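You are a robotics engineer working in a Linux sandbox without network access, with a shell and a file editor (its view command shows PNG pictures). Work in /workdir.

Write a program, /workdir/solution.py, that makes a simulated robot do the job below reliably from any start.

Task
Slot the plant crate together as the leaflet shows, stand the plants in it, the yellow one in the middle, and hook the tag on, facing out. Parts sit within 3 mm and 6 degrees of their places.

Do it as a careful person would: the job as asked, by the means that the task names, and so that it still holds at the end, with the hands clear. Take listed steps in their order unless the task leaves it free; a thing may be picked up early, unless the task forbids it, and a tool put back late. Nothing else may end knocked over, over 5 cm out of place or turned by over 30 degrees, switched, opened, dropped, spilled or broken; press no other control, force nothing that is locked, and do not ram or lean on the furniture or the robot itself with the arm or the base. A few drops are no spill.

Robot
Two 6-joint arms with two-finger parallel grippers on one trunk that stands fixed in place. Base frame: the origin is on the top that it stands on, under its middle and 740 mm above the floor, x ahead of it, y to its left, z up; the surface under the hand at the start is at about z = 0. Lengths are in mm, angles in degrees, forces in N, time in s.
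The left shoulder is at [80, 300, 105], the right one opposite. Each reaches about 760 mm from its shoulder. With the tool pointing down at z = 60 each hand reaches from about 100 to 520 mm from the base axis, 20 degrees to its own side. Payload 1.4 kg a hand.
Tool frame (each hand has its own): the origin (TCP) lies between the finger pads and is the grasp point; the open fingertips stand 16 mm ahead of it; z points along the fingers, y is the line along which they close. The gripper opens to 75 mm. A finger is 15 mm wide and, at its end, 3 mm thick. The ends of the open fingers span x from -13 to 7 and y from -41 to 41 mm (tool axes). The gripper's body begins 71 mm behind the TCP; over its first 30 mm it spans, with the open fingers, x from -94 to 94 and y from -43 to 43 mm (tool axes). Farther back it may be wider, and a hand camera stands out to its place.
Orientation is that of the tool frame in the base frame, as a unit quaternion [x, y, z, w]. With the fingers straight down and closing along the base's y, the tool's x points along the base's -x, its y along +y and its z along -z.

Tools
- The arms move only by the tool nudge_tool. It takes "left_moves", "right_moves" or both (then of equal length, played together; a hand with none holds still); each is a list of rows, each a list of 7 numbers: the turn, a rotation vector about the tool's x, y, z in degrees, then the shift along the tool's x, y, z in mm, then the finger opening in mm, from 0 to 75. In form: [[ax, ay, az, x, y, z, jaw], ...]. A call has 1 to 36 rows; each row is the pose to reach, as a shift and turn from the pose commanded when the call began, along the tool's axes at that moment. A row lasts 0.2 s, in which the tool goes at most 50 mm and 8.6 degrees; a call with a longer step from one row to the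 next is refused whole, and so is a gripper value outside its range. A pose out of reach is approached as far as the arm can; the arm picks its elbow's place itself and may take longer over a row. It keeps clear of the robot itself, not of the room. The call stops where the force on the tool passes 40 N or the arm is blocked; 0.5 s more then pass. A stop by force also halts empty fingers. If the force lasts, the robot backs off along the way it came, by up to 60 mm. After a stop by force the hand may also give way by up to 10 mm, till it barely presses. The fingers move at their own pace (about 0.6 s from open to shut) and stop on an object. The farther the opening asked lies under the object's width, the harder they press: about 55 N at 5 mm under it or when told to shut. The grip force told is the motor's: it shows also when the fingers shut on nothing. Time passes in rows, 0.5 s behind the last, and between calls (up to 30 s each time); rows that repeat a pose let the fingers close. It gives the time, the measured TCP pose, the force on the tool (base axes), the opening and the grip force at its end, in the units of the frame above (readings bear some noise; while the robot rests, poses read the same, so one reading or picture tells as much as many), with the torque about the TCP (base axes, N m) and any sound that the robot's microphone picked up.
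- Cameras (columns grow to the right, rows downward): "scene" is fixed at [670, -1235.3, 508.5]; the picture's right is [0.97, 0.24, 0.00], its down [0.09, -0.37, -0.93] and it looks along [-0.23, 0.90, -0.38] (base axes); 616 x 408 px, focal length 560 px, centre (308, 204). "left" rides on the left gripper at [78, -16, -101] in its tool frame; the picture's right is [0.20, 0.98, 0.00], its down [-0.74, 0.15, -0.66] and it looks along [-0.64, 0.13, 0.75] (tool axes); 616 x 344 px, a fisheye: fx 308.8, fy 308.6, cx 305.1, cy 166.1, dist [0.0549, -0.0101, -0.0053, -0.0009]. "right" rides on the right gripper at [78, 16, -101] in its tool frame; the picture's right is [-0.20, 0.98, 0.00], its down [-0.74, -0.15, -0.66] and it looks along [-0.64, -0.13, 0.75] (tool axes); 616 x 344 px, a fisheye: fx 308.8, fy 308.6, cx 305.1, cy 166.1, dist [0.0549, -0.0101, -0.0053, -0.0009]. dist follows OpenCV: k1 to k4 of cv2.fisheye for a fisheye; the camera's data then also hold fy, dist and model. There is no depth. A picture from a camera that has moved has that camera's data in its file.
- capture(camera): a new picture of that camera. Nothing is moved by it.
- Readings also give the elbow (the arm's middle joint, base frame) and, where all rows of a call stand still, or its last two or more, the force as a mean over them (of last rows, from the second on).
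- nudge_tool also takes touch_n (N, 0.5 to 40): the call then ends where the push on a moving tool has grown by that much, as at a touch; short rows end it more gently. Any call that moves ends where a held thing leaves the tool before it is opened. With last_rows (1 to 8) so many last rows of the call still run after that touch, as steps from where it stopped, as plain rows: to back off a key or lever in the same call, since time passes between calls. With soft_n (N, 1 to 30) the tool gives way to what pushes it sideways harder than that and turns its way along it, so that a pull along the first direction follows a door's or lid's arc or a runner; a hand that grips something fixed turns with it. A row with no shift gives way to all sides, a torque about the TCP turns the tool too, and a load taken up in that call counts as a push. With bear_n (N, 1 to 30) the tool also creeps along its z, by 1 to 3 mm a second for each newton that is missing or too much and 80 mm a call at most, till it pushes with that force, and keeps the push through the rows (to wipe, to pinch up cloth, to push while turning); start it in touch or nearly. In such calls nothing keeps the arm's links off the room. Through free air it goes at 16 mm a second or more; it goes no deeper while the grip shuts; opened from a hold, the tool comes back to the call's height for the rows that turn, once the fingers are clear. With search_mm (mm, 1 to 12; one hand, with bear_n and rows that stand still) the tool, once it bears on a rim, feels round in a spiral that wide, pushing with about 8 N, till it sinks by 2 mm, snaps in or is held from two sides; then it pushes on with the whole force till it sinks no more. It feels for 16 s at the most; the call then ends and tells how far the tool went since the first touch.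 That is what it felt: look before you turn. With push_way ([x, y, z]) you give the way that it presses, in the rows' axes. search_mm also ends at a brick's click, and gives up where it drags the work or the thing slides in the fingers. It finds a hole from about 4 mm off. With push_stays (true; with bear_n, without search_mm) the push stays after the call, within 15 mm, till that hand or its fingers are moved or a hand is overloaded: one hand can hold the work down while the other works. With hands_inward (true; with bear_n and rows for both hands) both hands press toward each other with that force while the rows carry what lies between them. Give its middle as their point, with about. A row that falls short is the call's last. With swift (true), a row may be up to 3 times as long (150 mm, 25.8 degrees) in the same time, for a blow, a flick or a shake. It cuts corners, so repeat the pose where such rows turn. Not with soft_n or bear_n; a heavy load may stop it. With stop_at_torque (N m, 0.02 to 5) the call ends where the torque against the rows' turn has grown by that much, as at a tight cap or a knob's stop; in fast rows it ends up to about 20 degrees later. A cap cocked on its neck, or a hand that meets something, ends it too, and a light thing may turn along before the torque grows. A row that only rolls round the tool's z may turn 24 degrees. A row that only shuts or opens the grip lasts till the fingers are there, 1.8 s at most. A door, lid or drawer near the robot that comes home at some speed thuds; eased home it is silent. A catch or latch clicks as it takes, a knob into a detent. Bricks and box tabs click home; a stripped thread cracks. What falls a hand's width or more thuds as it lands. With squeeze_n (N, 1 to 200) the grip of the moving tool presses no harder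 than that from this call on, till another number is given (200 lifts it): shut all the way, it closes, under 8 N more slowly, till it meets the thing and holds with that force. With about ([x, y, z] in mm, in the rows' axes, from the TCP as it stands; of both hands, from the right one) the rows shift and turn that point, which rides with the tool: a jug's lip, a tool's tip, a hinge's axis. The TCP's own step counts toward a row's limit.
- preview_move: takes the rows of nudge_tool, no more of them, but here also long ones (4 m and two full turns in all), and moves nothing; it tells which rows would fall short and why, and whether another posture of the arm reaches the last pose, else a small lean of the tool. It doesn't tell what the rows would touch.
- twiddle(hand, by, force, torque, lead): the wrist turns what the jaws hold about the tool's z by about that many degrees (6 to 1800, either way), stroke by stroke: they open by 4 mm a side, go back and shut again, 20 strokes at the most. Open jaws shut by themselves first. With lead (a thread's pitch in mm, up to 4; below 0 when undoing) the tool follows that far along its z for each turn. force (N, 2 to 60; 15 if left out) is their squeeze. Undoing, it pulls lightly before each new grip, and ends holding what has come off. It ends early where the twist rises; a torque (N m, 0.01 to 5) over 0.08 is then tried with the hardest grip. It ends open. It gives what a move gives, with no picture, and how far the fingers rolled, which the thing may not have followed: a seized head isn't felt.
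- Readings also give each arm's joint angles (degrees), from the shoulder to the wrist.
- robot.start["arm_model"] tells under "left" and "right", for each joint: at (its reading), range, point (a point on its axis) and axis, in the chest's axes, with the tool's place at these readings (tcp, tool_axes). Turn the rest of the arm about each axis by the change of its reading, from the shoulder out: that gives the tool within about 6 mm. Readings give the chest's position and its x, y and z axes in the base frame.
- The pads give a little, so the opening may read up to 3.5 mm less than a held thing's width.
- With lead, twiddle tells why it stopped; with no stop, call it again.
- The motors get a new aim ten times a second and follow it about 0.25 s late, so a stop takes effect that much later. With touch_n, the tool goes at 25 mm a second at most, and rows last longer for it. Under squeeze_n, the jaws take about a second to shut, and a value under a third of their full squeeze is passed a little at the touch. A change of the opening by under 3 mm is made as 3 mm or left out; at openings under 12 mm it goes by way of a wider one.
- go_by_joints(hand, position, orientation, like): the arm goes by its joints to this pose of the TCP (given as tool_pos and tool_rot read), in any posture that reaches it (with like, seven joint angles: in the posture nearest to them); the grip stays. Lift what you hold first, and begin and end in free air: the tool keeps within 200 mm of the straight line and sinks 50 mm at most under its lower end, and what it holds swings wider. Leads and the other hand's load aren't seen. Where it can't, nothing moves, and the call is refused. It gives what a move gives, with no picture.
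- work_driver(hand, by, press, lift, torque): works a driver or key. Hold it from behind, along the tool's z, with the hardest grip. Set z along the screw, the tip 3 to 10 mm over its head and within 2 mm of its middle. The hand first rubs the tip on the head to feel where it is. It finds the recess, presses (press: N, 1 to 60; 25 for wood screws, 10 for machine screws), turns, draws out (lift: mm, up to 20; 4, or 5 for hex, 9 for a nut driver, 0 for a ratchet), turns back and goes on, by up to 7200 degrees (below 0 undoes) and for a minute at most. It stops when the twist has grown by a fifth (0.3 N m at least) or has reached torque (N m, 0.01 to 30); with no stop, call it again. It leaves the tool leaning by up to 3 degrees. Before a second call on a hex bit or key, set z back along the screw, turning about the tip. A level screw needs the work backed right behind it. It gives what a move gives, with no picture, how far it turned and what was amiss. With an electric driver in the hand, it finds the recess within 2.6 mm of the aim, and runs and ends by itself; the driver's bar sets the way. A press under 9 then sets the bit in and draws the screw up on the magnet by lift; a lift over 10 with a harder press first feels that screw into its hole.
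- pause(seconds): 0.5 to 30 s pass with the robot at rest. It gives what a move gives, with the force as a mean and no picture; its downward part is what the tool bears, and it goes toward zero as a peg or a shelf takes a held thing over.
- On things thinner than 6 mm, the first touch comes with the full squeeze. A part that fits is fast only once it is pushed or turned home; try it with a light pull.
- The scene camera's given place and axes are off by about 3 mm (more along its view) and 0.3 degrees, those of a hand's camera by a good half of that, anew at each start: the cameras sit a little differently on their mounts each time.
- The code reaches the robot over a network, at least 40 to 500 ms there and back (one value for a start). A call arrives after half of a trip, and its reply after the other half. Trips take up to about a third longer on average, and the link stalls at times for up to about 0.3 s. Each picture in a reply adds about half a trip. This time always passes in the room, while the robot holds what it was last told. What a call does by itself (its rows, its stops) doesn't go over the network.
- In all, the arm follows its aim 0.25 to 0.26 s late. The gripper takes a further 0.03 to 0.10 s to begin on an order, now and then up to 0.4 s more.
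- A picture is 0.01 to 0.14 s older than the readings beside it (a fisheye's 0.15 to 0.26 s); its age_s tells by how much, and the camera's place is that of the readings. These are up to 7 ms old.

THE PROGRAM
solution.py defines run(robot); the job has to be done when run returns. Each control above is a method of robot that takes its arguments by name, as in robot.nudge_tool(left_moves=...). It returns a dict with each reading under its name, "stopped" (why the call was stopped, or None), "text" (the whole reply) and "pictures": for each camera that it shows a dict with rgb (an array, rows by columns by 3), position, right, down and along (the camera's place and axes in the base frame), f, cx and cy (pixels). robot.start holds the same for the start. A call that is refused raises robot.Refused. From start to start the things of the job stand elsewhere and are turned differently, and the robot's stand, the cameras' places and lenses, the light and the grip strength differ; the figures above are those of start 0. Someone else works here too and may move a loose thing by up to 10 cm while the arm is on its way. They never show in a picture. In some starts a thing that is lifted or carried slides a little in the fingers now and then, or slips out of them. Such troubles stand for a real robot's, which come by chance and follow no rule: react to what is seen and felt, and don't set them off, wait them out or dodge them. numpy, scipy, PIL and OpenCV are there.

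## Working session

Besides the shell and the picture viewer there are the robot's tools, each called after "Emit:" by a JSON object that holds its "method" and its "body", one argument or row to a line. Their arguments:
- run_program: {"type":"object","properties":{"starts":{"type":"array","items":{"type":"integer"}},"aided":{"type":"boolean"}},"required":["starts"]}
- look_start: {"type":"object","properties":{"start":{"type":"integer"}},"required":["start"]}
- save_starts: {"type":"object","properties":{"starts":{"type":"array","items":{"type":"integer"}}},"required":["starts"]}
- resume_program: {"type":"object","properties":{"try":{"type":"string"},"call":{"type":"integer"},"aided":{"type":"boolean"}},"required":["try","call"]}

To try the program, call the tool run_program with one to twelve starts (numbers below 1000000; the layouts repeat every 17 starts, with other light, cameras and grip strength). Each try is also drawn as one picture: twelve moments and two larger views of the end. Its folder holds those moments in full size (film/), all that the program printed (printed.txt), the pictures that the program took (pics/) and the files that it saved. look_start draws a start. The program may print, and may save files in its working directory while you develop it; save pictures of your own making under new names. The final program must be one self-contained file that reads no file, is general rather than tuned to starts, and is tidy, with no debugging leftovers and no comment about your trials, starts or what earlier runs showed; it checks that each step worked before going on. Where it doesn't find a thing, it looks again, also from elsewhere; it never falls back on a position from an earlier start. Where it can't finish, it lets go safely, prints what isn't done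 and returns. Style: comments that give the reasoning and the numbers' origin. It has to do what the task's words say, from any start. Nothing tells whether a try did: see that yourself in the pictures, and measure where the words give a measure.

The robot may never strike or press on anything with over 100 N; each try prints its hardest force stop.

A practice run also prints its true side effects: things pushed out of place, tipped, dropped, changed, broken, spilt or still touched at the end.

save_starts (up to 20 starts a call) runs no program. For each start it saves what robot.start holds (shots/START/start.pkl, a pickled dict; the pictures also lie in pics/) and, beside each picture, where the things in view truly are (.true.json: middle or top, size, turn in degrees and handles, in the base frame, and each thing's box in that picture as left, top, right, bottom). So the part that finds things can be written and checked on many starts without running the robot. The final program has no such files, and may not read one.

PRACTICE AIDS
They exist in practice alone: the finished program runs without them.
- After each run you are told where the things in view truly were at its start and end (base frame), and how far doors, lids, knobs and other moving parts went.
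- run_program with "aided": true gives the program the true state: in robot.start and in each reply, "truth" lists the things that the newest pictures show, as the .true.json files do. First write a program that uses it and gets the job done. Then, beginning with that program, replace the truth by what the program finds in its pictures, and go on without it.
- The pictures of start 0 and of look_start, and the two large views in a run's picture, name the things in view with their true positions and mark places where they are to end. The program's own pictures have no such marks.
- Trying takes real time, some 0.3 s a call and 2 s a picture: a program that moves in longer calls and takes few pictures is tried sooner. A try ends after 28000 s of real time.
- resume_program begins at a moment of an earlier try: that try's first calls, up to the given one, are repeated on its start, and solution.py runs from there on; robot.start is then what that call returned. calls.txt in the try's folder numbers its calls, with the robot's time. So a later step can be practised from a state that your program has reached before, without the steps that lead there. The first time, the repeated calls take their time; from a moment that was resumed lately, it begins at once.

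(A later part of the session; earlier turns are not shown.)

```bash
    def __init__(self, name, slot, pieces):
        self.name, self.slot, self.pieces = name, slot, pieces
        self.z, self.known = 0., False

    def of(self, kind):
        return [p for p in self.pieces if p.kind is kind]

E
cat > b_vision.py <<'E'

# ---------------------------------------------------------------- pictures

# The hand camera on the tool, from the robot's description; the filter finds the rest.
CAMERA = pose(Rotation.from_matrix([[-.203, -.7405, -.643], [.979, -.1535, -.133],
                                    [0, -.655, .754]]).as_matrix(), (77.6, 16, -101.1))
# Corners of a finger in the tool frame; y counts outward from its pad.
FINGER = np.array([(4, 0, 16.5), (-4, 0, 16.5), (4, 2, 16.5), (3, 9, -7.5), (-17, 0, -3),
                   (3, 25, -46), (-45, 1, -35), (4, 25, -68), (4, 0, -68), (-60, 1, -55)], float)
DIRECTIONS = 8  # edge directions told apart in a search


class View:
    """One picture of the hand camera, with the gripper masked out."""

    def __init__(self, picture, opening):
        axes = np.array([picture['right'], picture['down'], picture['along']], float).T
        self.read_pose = pose(Rotation.from_matrix(axes).as_matrix(), picture['position'])
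        self.focal = np.array([picture['f'], picture['fy']])
        self.centre = np.array([picture['cx'], picture['cy']])
        self.lens = np.r_[np.asarray(picture['dist'])[::-1], 1]
        self.rgb = np.ascontiguousarray(picture['rgb'])
        self.image = cv2.GaussianBlur(self.rgb.astype(np.float32), (0, 0), .6)
        self.size = np.array(self.rgb.shape[1::-1])
        self.maps = {}
        free = np.ones(self.rgb.shape[:2], np.uint8)
        fingers = [(FINGER + (0, opening / 2, 0)) * (1, side, 1) for side in (-1, 1)]
        solids = [f[part] for f in fingers for part in (np.r_[0:5], np.r_[0, 3:10])]
        solids.append([(x, y, z) for x in (8, -60) for y in (-55, 55) for z in (-64, -90)])
        for corners in solids:
            outline = self.project(apply(inv(CAMERA), corners)).astype(np.int32)
            cv2.fillConvexPoly(free, cv2.convexHull(outline), 0)
        self.free = cv2.erode(free, np.ones((11, 11), np.uint8))

    def bend(self, angle):
        return angle * np.polyval(self.lens, angle * angle)

    def project(self, points):
        r = np.hypot(points[..., 0], points[..., 1]) + 1e-9
        angle = np.minimum(np.arctan2(r, points[..., 2]), 1.5)
        return self.centre + self.focal * points[..., :2] * (self.bend(angle) / r)[..., None]

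    def rays(self, pixels):
        d = (pixels - self.centre) / self.focal
        table = np.linspace(0, 1.4, 300)
        angle = np.interp(norm(d, axis=-1, keepdims=True), self.bend(table), table)
        return np.concatenate([unit(d) * np.sin(angle), np.cos(angle)], -1)

    def cells(self, pixels, margin=3):
        """Row, column and whether the room shows there."""
        inside = ((pixels > margin) & (pixels < self.size - 1 - margin)).all(-1)
        column, row = np.moveaxis(np.clip(np.rint(pixels).astype(int), 0, self.size - 1), -1, 0)
        return row, column, inside & (self.free[row, column] > 0)

    def edge_maps(self, blur):
        """How much each pixel looks like an edge in each direction, 0 to 1, spread by blur pixels."""
        if blur not in self.maps:
            image = np.sqrt(self.image + 8) * 2  # evens out the grain between dark and bright
            gx, gy = cv2.Sobel(image, cv2.CV_32F, 1, 0), cv2.Sobel(image, cv2.CV_32F, 0, 1)
            angles = np.arange(DIRECTIONS) * np.pi / DIRECTIONS
            across = np.array([contrast(gy * np.cos(a) - gx * np.sin(a)) for a in angles], np.float32)
            maps = np.clip((across - 2 * np.roll(across, DIRECTIONS // 2, 0)) / 6, 0, 1) * self.free
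            square = np.ones((2 * blur + 1,) * 2, np.uint8)
            self.maps[blur] = np.array([cv2.GaussianBlur(cv2.dilate(m, square), (0, 0), .6 * blur)
                                        for m in maps])
        return self.maps[blur]

    def direction(self, points, tangents):
        d = self.project(points + tangents) - self.project(points)
        return np.rint(np.arctan2(d[..., 1], d[..., 0]) / np.pi * DIRECTIONS).astype(int) % DIRECTIONS


def contrast(step):
    """Size of a step in red, green and blue; a change of hue counts double."""
    return np.sqrt(step.mean(-1) ** 2 + 4 * step.var(-1))


def facing(shape, T):
    """The pose T in the camera frame, a round shape turned so that its outline is the one seen."""
    if not shape.is_round:
        return T
    x, y, _ = inv(T)[:3, 3]
    return T @ flat(yaw=np.degrees(np.arctan2(-y, -x)))


def hidden(points, bodies):
    """Whether the sight line to each point (camera frame) passes through a box of the bodies."""
    result = np.zeros(len(points), bool)
    for shape, T in bodies:
        back = inv(T)
        ray = points @ back[:3, :3].T
        ray[np.abs(ray) < 1e-9] = 1e-9
        boxes = np.array(shape.boxes, float) + [[.05], [-.05]] - back[:3, 3]
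        a, b = boxes[:, 0] / ray[:, None], boxes[:, 1] / ray[:, None]
        enter, leave = np.minimum(a, b).max(2), np.maximum(a, b).min(2)
        result |= ((enter < leave) & (enter < 1) & (leave > 0)).any(1)
    return result


class Samples:
    """The edge samples of some pieces, posed at T in the camera frame, that the picture can show."""

    def __init__(self, view, pieces, T, others):
        bodies = [(p.shape, T @ p.at) for p in pieces] + others
        bodies = [(shape, facing(shape, B)) for shape, B in bodies]
        points = np.vstack([apply(B, s.points) for s, B in bodies])
        tangents = np.vstack([s.tangents @ B[:3, :3].T for s, B in bodies])
        owner = np.concatenate([np.full(len(s.line), i) for i, (s, _) in enumerate(bodies)])
        line = np.concatenate([s.line for s, _ in bodies]) + 1000 * owner
        weight = np.concatenate([s.weight for s, _ in bodies])
        pixels = view.project(points)
        along = view.project(points + .5 * tangents) - pixels
        end_on = norm(along, axis=1) * norm(points, axis=1) < .1 * view.focal[0]
        k = np.flatnonzero(view.cells(pixels)[2] & (points[:, 2] > 5) & ~end_on)
        k = k[~hidden(points[k], bodies)]
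        # Two edges that run side by side under 2.5 pixels apart blur into one: leave both out.
        a, b = k[cKDTree(pixels[k]).query_pairs(6, output_type='ndarray')].T
        along, apart = unit(along), pixels[a] - pixels[b]
        gap = np.abs(apart[:, 0] * along[a, 1] - apart[:, 1] * along[a, 0])
        clash = (line[a] != line[b]) & (np.abs((along[a] * along[b]).sum(1)) > .9) & (gap > .4) & (gap < 2.5)
        k = np.setdiff1d(k[owner[k] < len(pieces)], np.r_[a[clash], b[clash]])
        self.points, self.tangents = apply(inv(T), points[k]), tangents[k] @ T[:3, :3]
        self.owner, self.line, self.weight = owner[k], line[k], weight[k]
        self.pixels, self.along = pixels[k], along[k]


def find_edges(view, samples, reach):
    """For each sample: its normal, how far along it the picture has an edge, and how strong."""
    pixels, along, line = samples.pixels, samples.along, samples.line
    normal = along[:, ::-1] * (-1, 1)
    s = np.arange(-reach - 1, reach + 1.01, .5)
    grid = (pixels[:, None, None] + s[:, None, None] * normal[:, None, None]
            + np.array([-1, 0, 1])[:, None] * along[:, None, None])
    grid = grid.reshape(len(pixels), -1, 2).astype(np.float32)
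    profile = cv2.remap(view.image, grid, None, cv2.INTER_CUBIC, borderMode=cv2.BORDER_REPLICATE)
    profile = profile.reshape(len(pixels), len(s), 3, 3).mean(2)
    step, s = profile[:, 2:] - profile[:, :-2], s[1:-1]
    total, count = step.copy(), np.ones((len(pixels), 1, 1))
    for j in 1, 2:  # neighbours on the same edge vote together, against the wood's grain
        same = ((line[j:] == line[:-j]) & (norm(pixels[j:] - pixels[:-j], axis=1) < 9))[:, None, None]
        total[j:] += step[:-j] * same
        total[:-j] += step[j:] * same
        count[j:] += same
        count[:-j] += same
    size = contrast(total / count) * 8 / np.sqrt(np.abs(profile.mean((1, 2))) + 8)[:, None]
    peak = (size[:, 1:-1] >= size[:, :-2]) & (size[:, 1:-1] > size[:, 2:])
    score = np.where(peak, np.sqrt(size[:, 1:-1]) * np.exp(-.5 * (s[1:-1] / (.6 * reach)) ** 2), 0)
    i, j = np.arange(len(pixels)), score.argmax(1) + 1
    before, top, after = size[i, j - 1], size[i, j], size[i, j + 1]
    offset = s[j] + .25 * (before - after) / np.minimum(before - 2 * top + after, -1e-6)
    return normal, np.clip(offset, -reach - 1, reach + 1), np.where(score.max(1) > 0, top, 0)


@dataclass
class Match:
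    T: np.ndarray            # pose in the camera frame
    covariance: np.ndarray   # of a twist in its own axes
    samples: Samples
    found: np.ndarray        # which samples lie on an edge of the picture

    @property
    def seen(self):
        return self.samples.weight.sum()

    @property
    def share(self):
        return (self.samples.weight * self.found).sum() / (self.seen + 5)


def fit(view, pieces, expected, spread, others, start=None, reaches=(7, 4, 3, 2, 2)):
    """Pull the pieces' outline onto the picture's edges, against a prior pose of that covariance."""
    T, prior = expected if start is None else start, inv(spread)
    for reach in reaches:
        samples = Samples(view, pieces, T, others)
        if len(samples.line) < 12:
            return Match(T, spread, samples, np.zeros(len(samples.line), bool))
        normal, offset, strength = find_edges(view, samples, reach)
        target = samples.pixels + normal * offset[:, None]
        trust = samples.weight * np.clip((strength - 1) / 5, 0, 1)
        for _ in range(3):
            points = apply(T, samples.points)
            pixels = view.project(points)
            miss = ((target - pixels) * normal).sum(1)
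            slope = 10 * ((view.project(points + .1 * T[:3, :3].T[:, None]) - pixels) * normal).sum(2).T
            J = np.c_[slope, np.radians(np.cross(samples.points, slope))]
            weighted = J.T * trust / (1 + (4 * miss / reach) ** 2) ** 2
            covariance = inv(weighted @ J + prior)
            T = T @ twist(covariance @ (weighted @ miss - prior @ untwist(inv(expected) @ T)))
    return Match(T, covariance, samples, (np.abs(miss) < 1) & (strength > 2.5))


def likely_poses(view, samples, expected, spread, rng, count=3):
    """The best few of many poses drawn from the prior, scored on the blurred edge maps."""
    k = rng.choice(len(samples.line), 150, p=samples.weight / samples.weight.sum())
    direction = view.direction(apply(expected, samples.points[k]), samples.tangents[k] @ expected[:3, :3].T)
    poses = expected @ twist(1.6 * rng.normal(size=(4000, 6)) @ np.linalg.cholesky(spread).T)
    pixels = view.project(apply(poses, samples.points[k]))
    row, column, shows = view.cells(pixels, 0)
    score = np.where(shows, view.edge_maps(2)[direction, row, column], .25).mean(1)
    best = []
    for _ in range(count):
        i = score.argmax()
        best.append(poses[i])
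        score[np.abs(pixels[:, :15] - pixels[i, :15]).mean((1, 2)) < 2.5] = -1
    return best


def track(view, pieces, expected, spread, others, rng):
    """Fit from the expected pose and, unless that is plainly right, from other likely ones."""
    match = fit(view, pieces, expected, spread, others)
    samples = Samples(view, pieces, expected, others)
    if match.share < .85 and len(samples.line) >= 12:
        for start in likely_poses(view, samples, expected, spread, rng):
            other = fit(view, pieces, expected, spread, others, start)
            if other.share > match.share + .02:
                match = other
    return match

E
cat > c_arm.py <<'E'

# ---------------------------------------------------------------- the arm

JOINTS = [0, 1, 3, 4, 5, 6]  # the third of the seven readings belongs to no joint


class Arm:
    """Kinematics of the right arm; every method also takes stacks of joint angles or poses."""

    def __init__(self, start):
        model = start['arm_model']['right']
        chest = pose(np.array(start['chest axes'], float).T, start['chest position'])
        self.at, self.range = np.array(model['at'])[JOINTS], np.array(model['range'])[JOINTS]
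        self.points = apply(chest, np.array(model['point'])[JOINTS])
        self.axes = unit(np.array(model['axis'])[JOINTS] @ chest[:3, :3].T)
        self.cross = np.array([np.cross(np.eye(3), axis) for axis in self.axes])
        self.tool = chest @ pose(Rotation.from_matrix(np.array(model['tool_axes']).T).as_matrix(), model['tcp'])
        self.base = self.points[0] * (1, 1, 0)

    def links(self, q):
        a = np.radians(q - self.at)[..., None, None]
        R = np.eye(3) + np.sin(a) * self.cross + (1 - np.cos(a)) * (self.cross @ self.cross)
        M = pose(R, self.points - (R @ self.points[..., None])[..., 0])
        for i in range(1, 6):
            M[..., i, :, :] = M[..., i - 1, :, :] @ M[..., i, :, :]
        return M

    def forward(self, q):
        return self.links(q)[..., 5, :, :] @ self.tool

    def inverse(self, T, q=None):
        """Joint angles, elbow up, by damped least squares; NaN where the arm is too short."""
        if q is None:
            wrist = (T @ (-45, 0, -165, 1))[..., :3] - self.base  # where the last two axes meet
            bearing = np.degrees(np.arctan2(wrist[..., 1], wrist[..., 0]))
            roll = (bearing - np.degrees(np.arctan2(-T[..., 0, 1], T[..., 1, 1])) + 180) % 360 - 180
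            q = np.stack(np.broadcast_arrays(bearing, 10, 95, 55, 90, roll), -1)
        q = np.broadcast_to(q, T.shape[:-2] + (6,))
        for _ in range(30):
            M = self.links(q)
            tool = M[..., 5, :, :] @ self.tool
            error = np.concatenate([(T - tool)[..., :3, 3], 200 * np.radians(turn_of(T @ inv(tool)))], -1)
            if np.abs(error).max() < .01:
                break
            axes = (M[..., :3, :3] @ self.axes[..., None])[..., 0]
            points = (M[..., :3, :3] @ self.points[..., None])[..., 0] + M[..., :3, 3]
            J = np.concatenate([np.cross(axes, tool[..., None, :3, 3] - points), 200 * axes], -1)
            step = np.degrees(np.linalg.solve(J @ np.swapaxes(J, -1, -2) + 10 * np.eye(6), J @ error[..., None]))[..., 0]
            q = q + step / np.maximum(1, np.abs(step).max(-1, keepdims=True) / 25)
        return np.where(np.abs(error).max(-1, keepdims=True) < .1, q, np.nan)

    def room(self, q):
        """Degrees left to the nearest joint limit; the elbow counts as ending 15 short of straight."""
        low = self.range[:, 0] + (0, 0, 13, 0, 0, 0)
        return np.nan_to_num(np.minimum(q - low, self.range[:, 1] - q).min(-1), nan=-90)

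    def bearing(self, point):
        x, y = (point - self.base)[:2]
        return np.degrees(np.arctan2(y, x))

    def around(self, bearing, radius, z):
        return self.base + turn([0, 0, bearing]) @ (radius, 0, z)


class Belief:
    """Kalman filter over everything that the readings get wrong or do not tell."""
    OFFSET = slice(0, 6)   # true minus read joint angles; drifts slowly with the posture
    SLOP = slice(6, 12)    # backlash and reading noise; new after every move
    MOUNT = slice(12, 18)  # the camera on its bracket
    GRIP = slice(18, 24)   # the held part in the fingers, in tool axes
    THINGS = 24            # then x, y and yaw of each thing

    def __init__(self, arm, q, things):
        self.arm, self.q, self.grasp = arm, q, np.eye(4)
        self.x = np.zeros(self.THINGS + 3 * things)
        self.P = np.eye(len(self.x))
        # The first joint's offset only turns the whole map, so it can stay near zero.
        self.reset(self.OFFSET, 0, (.2, 1.5, 1.5, 2.5, 3, 3))
        self.reset(self.MOUNT, 0, (1.3, 1.3, 1.8, .15, .15, .15))
        self.moved(q)

    def reset(self, slot, value, spread):
        self.x[slot], self.P[slot, :], self.P[:, slot] = value, 0, 0
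        self.loosen(slot, spread)

    def loosen(self, slot, spread):
        self.P[slot, slot] += np.diag(np.square(spread))

    def moved(self, q):
        way = np.abs(q - self.q)
        self.loosen(self.OFFSET, np.sqrt(np.r_[.0005 * way[0], np.full(5, .001 * way[1:].sum())]))
        self.reset(self.SLOP, 0, (.15, .1, .1, .15, .15, .15))
        self.q = q

    @property
    def offset(self):
        return self.x[self.OFFSET]

    def tool(self, x=None):
        x = self.x if x is None else x
        return self.arm.forward(self.q + x[..., self.OFFSET] + x[..., self.SLOP])

    def camera(self, x=None):
        x = self.x if x is None else x
        return self.tool(x) @ CAMERA @ twist(x[..., self.MOUNT])

    def in_hand(self, x=None):
        x = self.x if x is None else x
        return twist(x[..., self.GRIP]) @ self.grasp

    def place(self, thing, x=None):
        s = (self.x if x is None else x)[..., thing.slot]
        return pose(turn(s[..., 2:] * UP), s * (1, 1, 0) + thing.z * UP)

    def expect(self, where):
        """Pose in the camera frame of what lies at where(x), its slope in x, and its covariance."""
        states = self.x + .01 * np.vstack([np.zeros(len(self.x)), np.eye(len(self.x))])
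        T = inv(self.camera(states)) @ where(states)
        slope = untwist(inv(T[0]) @ T[1:]).T / .01
        return T[0], slope, slope @ self.P @ slope.T + np.diag(np.square([.05] * 3 + [.03] * 3))

    def update(self, expected, slope, spread, match):
        gain = self.P @ slope.T @ inv(spread)
        self.x = self.x + gain @ untwist(inv(expected) @ match.T)
        self.P = self.P - gain @ (spread - match.covariance) @ gain.T
        self.P = (self.P + self.P.T) / 2


class Hand:
    """Moves the right hand.  Poses given to it are true ones; the command is kept in read terms."""
    # Enough to take up the friction and backlash of the joints that a descent leaves still.
    # Sideways, the swings of the first and the fifth joint nearly cancel at the fingers.
    DITHER = np.array([-.9, 0, 0, 0, -1.5, -1.5])

    def __init__(self, robot, things):
        self.robot, self.arm = robot, Arm(robot.start)
        self.belief = Belief(self.arm, self.arm.at, things)
        self.note(robot.start)
        self.command, self.jaw = self.belief.q, self.width
        self.lag = np.zeros(6)  # command minus joint angles at the end of an eased approach

    def note(self, reply):
        read = pose(Rotation.from_quat(reply['right_tool_rot']).as_matrix(), reply['right_tool_pos'])
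        self.belief.moved(self.refined(read, np.array(reply['right_joint angles'])[JOINTS]))
        self.width = reply['right_width']

    def refined(self, read, q):
        """Poses are read more finely than joint angles."""
        better = self.arm.inverse(read, q)
        return q if np.isnan(better).any() else better

    def look(self):
        view = View(self.robot.capture(camera='right')['pictures']['right'], self.width)
        self.belief.q = self.refined(view.read_pose @ inv(CAMERA), self.belief.q)
        return view

    def joints(self, T):
        """Readings at which the tool truly is at T."""
        return self.arm.inverse(T) - self.belief.offset

    def play(self, path, jaw=None, **options):
        """One row for each set of joint angles, and one more so that the arm is at rest for a picture."""
        if (self.arm.room(np.array(path)) < -1).any():
            raise Retry('a pose is out of reach')
        self.jaw = self.jaw if jaw is None else jaw
        path = list(path) + [path[-1]]
        for first in range(0, len(path), 36):
            part = np.array(path[first:first + 36])
            steps = untwist(inv(self.arm.forward(self.command)) @ self.arm.forward(part))
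            rows = np.c_[steps[:, 3:], steps[:, :3], np.full(len(part), self.jaw)]
            reply = self.robot.nudge_tool(right_moves=rows.tolist(), **options)
            self.note(reply)
            if reply['stopped'] or 'out of reach' in reply['text']:
                self.command = self.belief.q  # the command stays about where the tool got to
                raise Retry('the arm stopped: %s' % (reply['stopped'] or 'out of reach'))
            self.command = part[-1]

    def rows(self, knots, pace=35.):
        """Joint angles along straight runs from the command through the knots, pace mm a row at most."""
        path, last = [], self.command
        for knot in knots:
            fine = self.arm.forward(np.linspace(last, knot, 21))
            steps = untwist(inv(fine[:-1]) @ fine[1:])
            count = 20 * max(norm(steps[:, :3], axis=1).max() / pace, norm(steps[:, 3:], axis=1).max() / 7.5)
            path += list(np.linspace(last, knot, int(count) + 2)[1:])
            last = knot
        return path

    def slide(self, shift, pace=8., **options):
        """Straight on by a true shift, whatever the command is ahead of the tool."""
        T = self.arm.forward(self.command + self.belief.offset)
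        count = int(norm(shift) / pace) + 1
        self.play(self.joints(shifted(T, np.linspace(0, shift, count + 1)[1:])), **options)

    def ease(self, T, away, lead=()):
        """Come in straight from T + away, each joint from the same side every time.

        The joints stick and slip by over a millimetre in small moves, but such an approach
        ends at the same lag behind the command to about 0.3 mm, and the lag can be learnt.
        """
        far = norm(away)
        distances = np.r_[np.arange(far, 14, -7), np.arange(14, -1, -2)]
        line = self.joints(shifted(T, distances[:, None] * unit(away))) + self.lag
        if np.isnan(line).any():
            raise Retry('a pose is out of reach')
        swing = [line[0] + share * self.DITHER for share in (0, 1, 1, .66, .33)]
        self.play(self.rows([*lead, line[0]], 20) + swing + list(line))

    def learn(self, reached, gain=1.):
        """Take the lag from the true pose in which the last eased approach ended."""
        self.lag = self.lag + gain * (self.command - self.joints(reached) - self.lag)

    def set_jaw(self, opening, **options):
        self.play([self.command] * 2, opening, **options)

    def relax(self):
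        """Take the spring out of the soft joints, so that nothing jumps when the fingers open."""
        self.play(self.rows([self.belief.q], 8))


# ---------------------------------------------------------------- keeping clear

# Points on a finger (x, y outward from the pad, z, radius), then the body, camera and wrist.
FINGER_SKIN = np.array([(x, y, z, 1) for z, plan in {
    15: ((5, 1), (-6, 1)), 0: ((5, 1), (4, 6), (-15, 1)), -15: ((5, 1), (4, 12), (-27, 1)),
    -30: ((5, 1), (4, 18), (-20, 10), (-41, 1)), -46: ((4, 1), (4, 25), (-30, 14), (-64, 2)),
    -60: ((4, 25), (-45, 18), (-90, 4))}.items() for x, y in plan], float)
BODY_SKIN = np.array([(x, y, -86, 15) for x in (-10, -45, -80) for y in (-28, 28)]
                     + [(88, 18, -113, 24), (45, 10, -122, 12), (-45, 0, -125, 38), (-45, 0, -165, 42)], float)
# The trunk's foot, neck and leaning pole, as solids (x, y, z, half sizes, radius).
TRUNK = [(5, 0, 22, 0, 0, 23, 50), (5, 0, 75, 0, 0, 30, 30)] + [
    (-20 * i, 0, 100 + 55 * i, 0, 0, 28, 28) for i in range(1, 6)]
CRUISE = 92.  # the lowest point of hand and load travels this high: over the posts, which are 78
OWN_ROOM = 400.  # the hand starts within this radius of its base, so nothing tall stands there


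def skin(opening, load=None):
    finger = FINGER_SKIN + (0, opening / 2, 0, 0)
    return np.vstack([finger, finger * (1, -1, 1, 1), BODY_SKIN] + ([] if load is None else [load]))


def lowest(T, points):
    return (apply(T, points[:, :3])[..., 2] - points[:, 3]).min(-1)


class Space:
    """The solids on the table, inside a fence round the work: the leaflet stands just outside it."""

    def __init__(self, arm, bodies, without=()):
        self.arm = arm
        self.solids = [(np.eye(4), np.array(s, float)) for s in TRUNK]
        corners = [arm.around(a, OWN_ROOM, 0) for a in range(0, 360, 10)]
        for piece, T in bodies:
            corners += list(apply(T, piece.shape.skin()[:, :3]))
            if piece not in without:
                self.solids += [(inv(T), np.array(s)) for s in piece.shape.solids]
        self.fence = ConvexHull(np.array(corners)[:, :2]).equations

    def gaps(self, T, points, ground=0.):
        """Distance of the hand at the poses T from each solid, from the fence and from the ground."""
        P, radius = apply(T, points[:, :3]).astype(np.float32), points[:, 3].astype(np.float32)
        gaps = []
        for back, s in self.solids:
            d = np.abs(apply(back.astype(np.float32), P) - s[:3].astype(np.float32)) - s[3:6].astype(np.float32)
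            side = np.hypot(*np.maximum(d[..., :2], 0).T).T + np.minimum(d[..., :2].max(-1), 0) - s[6]
            gap = np.hypot(np.maximum(side, 0), np.maximum(d[..., 2], 0)) + np.minimum(np.maximum(side, d[..., 2]), 0)
            gaps.append((gap - radius).min(-1))
        # The leaflet leans back, so the fence may do so too.
        outside = (P[..., :2] @ self.fence[:, :2].T + self.fence[:, 2]).max(-1) - .25 * P[..., 2]
        gaps.append((25 - outside - radius).min(-1))
        gaps.append((P[..., 2] - radius).min(-1) - ground)
        return np.stack(gaps, -1)

    def cost(self, T, points, offset):
        """How cramped the poses T are, for the hand and for the joints; infinite where they fail."""
        room = self.arm.room(self.arm.inverse(T) - offset)
        cost = np.full(room.shape, np.inf)
        able = room > 2.5
        if able.any():
            gaps = self.gaps(T[able], points)
            cost[able] = (np.maximum(9 - room[able], 0) ** 2 / 5 + (np.maximum(12 - gaps, 0) ** 2).sum(-1) / 10
                          + np.where(gaps.min(-1) < 1, np.inf, 0))
        return cost

    def above(self, T, points, offset):
        """The nearest pose at cruising height; the wrist only gets there leaning outward or drawn in."""
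        if lowest(T, points) >= CRUISE and self.arm.room(self.arm.inverse(T) - offset) > 2.5:
            return T
        out = turn([0, 0, self.arm.bearing(T[:3, 3])])
        ways = np.array(list(itertools.product(range(0, 35, 5), (0, 20, 45, 80, 130, 200), (0, 22))))
        poses = pose(turn(-ways[:, :1] * out[:, 1]) @ T[:3, :3], T[:3, 3] - ways[:, 1:2] * out[:, 0])
        poses[:, 2, 3] += np.maximum(CRUISE - lowest(poses, points), 0) + ways[:, 2]
        cost = self.cost(poses, points, offset) + ways @ (.3, .08, .08)
        if np.isinf(cost.min()):
            raise Retry('no way up to cruising height')
        return poses[cost.argmin()]

    def route(self, start, end, points, offset, rng, ground=0.):
        """Knots of a way in joint space: straight if that is clear, else the best of random detours."""
        ends = self.arm.forward(np.array([start, end]) + offset)
        tight = self.gaps(ends, points, ground)
        share = np.linspace(0, 1, 9)[1:, None]

        def cost(vias):
            knots = np.concatenate([np.tile(start, (len(vias), 1, 1)), vias, np.tile(end, (len(vias), 1, 1))], 1)
            q = (knots[:, :-1, None] * (1 - share) + knots[:, 1:, None] * share).reshape(len(vias), -1, 6)
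            T = self.arm.forward(q + offset)
            # 18 mm of air are wanted, less only near an end that is tighter itself.
            distance = norm(T[..., None, :3, 3] - ends[:, :3, 3], axis=-1)[..., None]
            wanted = np.minimum(18, (tight - 2 + .1 * distance).min(-2))
            short = np.maximum(wanted - self.gaps(T, points, ground), 0).max(-1)
            strain = (short ** 2).mean(1) + 10 * (np.maximum(1.5 - self.arm.room(q), 0) ** 2).mean(1)
            return strain, strain + .01 * norm(np.diff(knots, axis=1), axis=2).sum(1)

        best = np.linspace(start, end, 4)[1:3]
        strain, least = cost(best[None])
        if strain[0] < .3:
            return [end]
        size = min(norm(end - start) / 40 + .3, 1.5) * np.array([5, 10, 10, 10, 8, 10])
        for scale in 1, 1, .7, .5, .3, .2:
            common = rng.normal(size=(24, 1, 6))
            vias = best + scale * size * (.8 * common + .6 * rng.normal(size=(24, 2, 6)))
            total = cost(vias)[1]
            if total.min() < least:
                best, least = vias[total.argmin()], total.min()
        return [*best, end]

E
```

```text
(no output)
```

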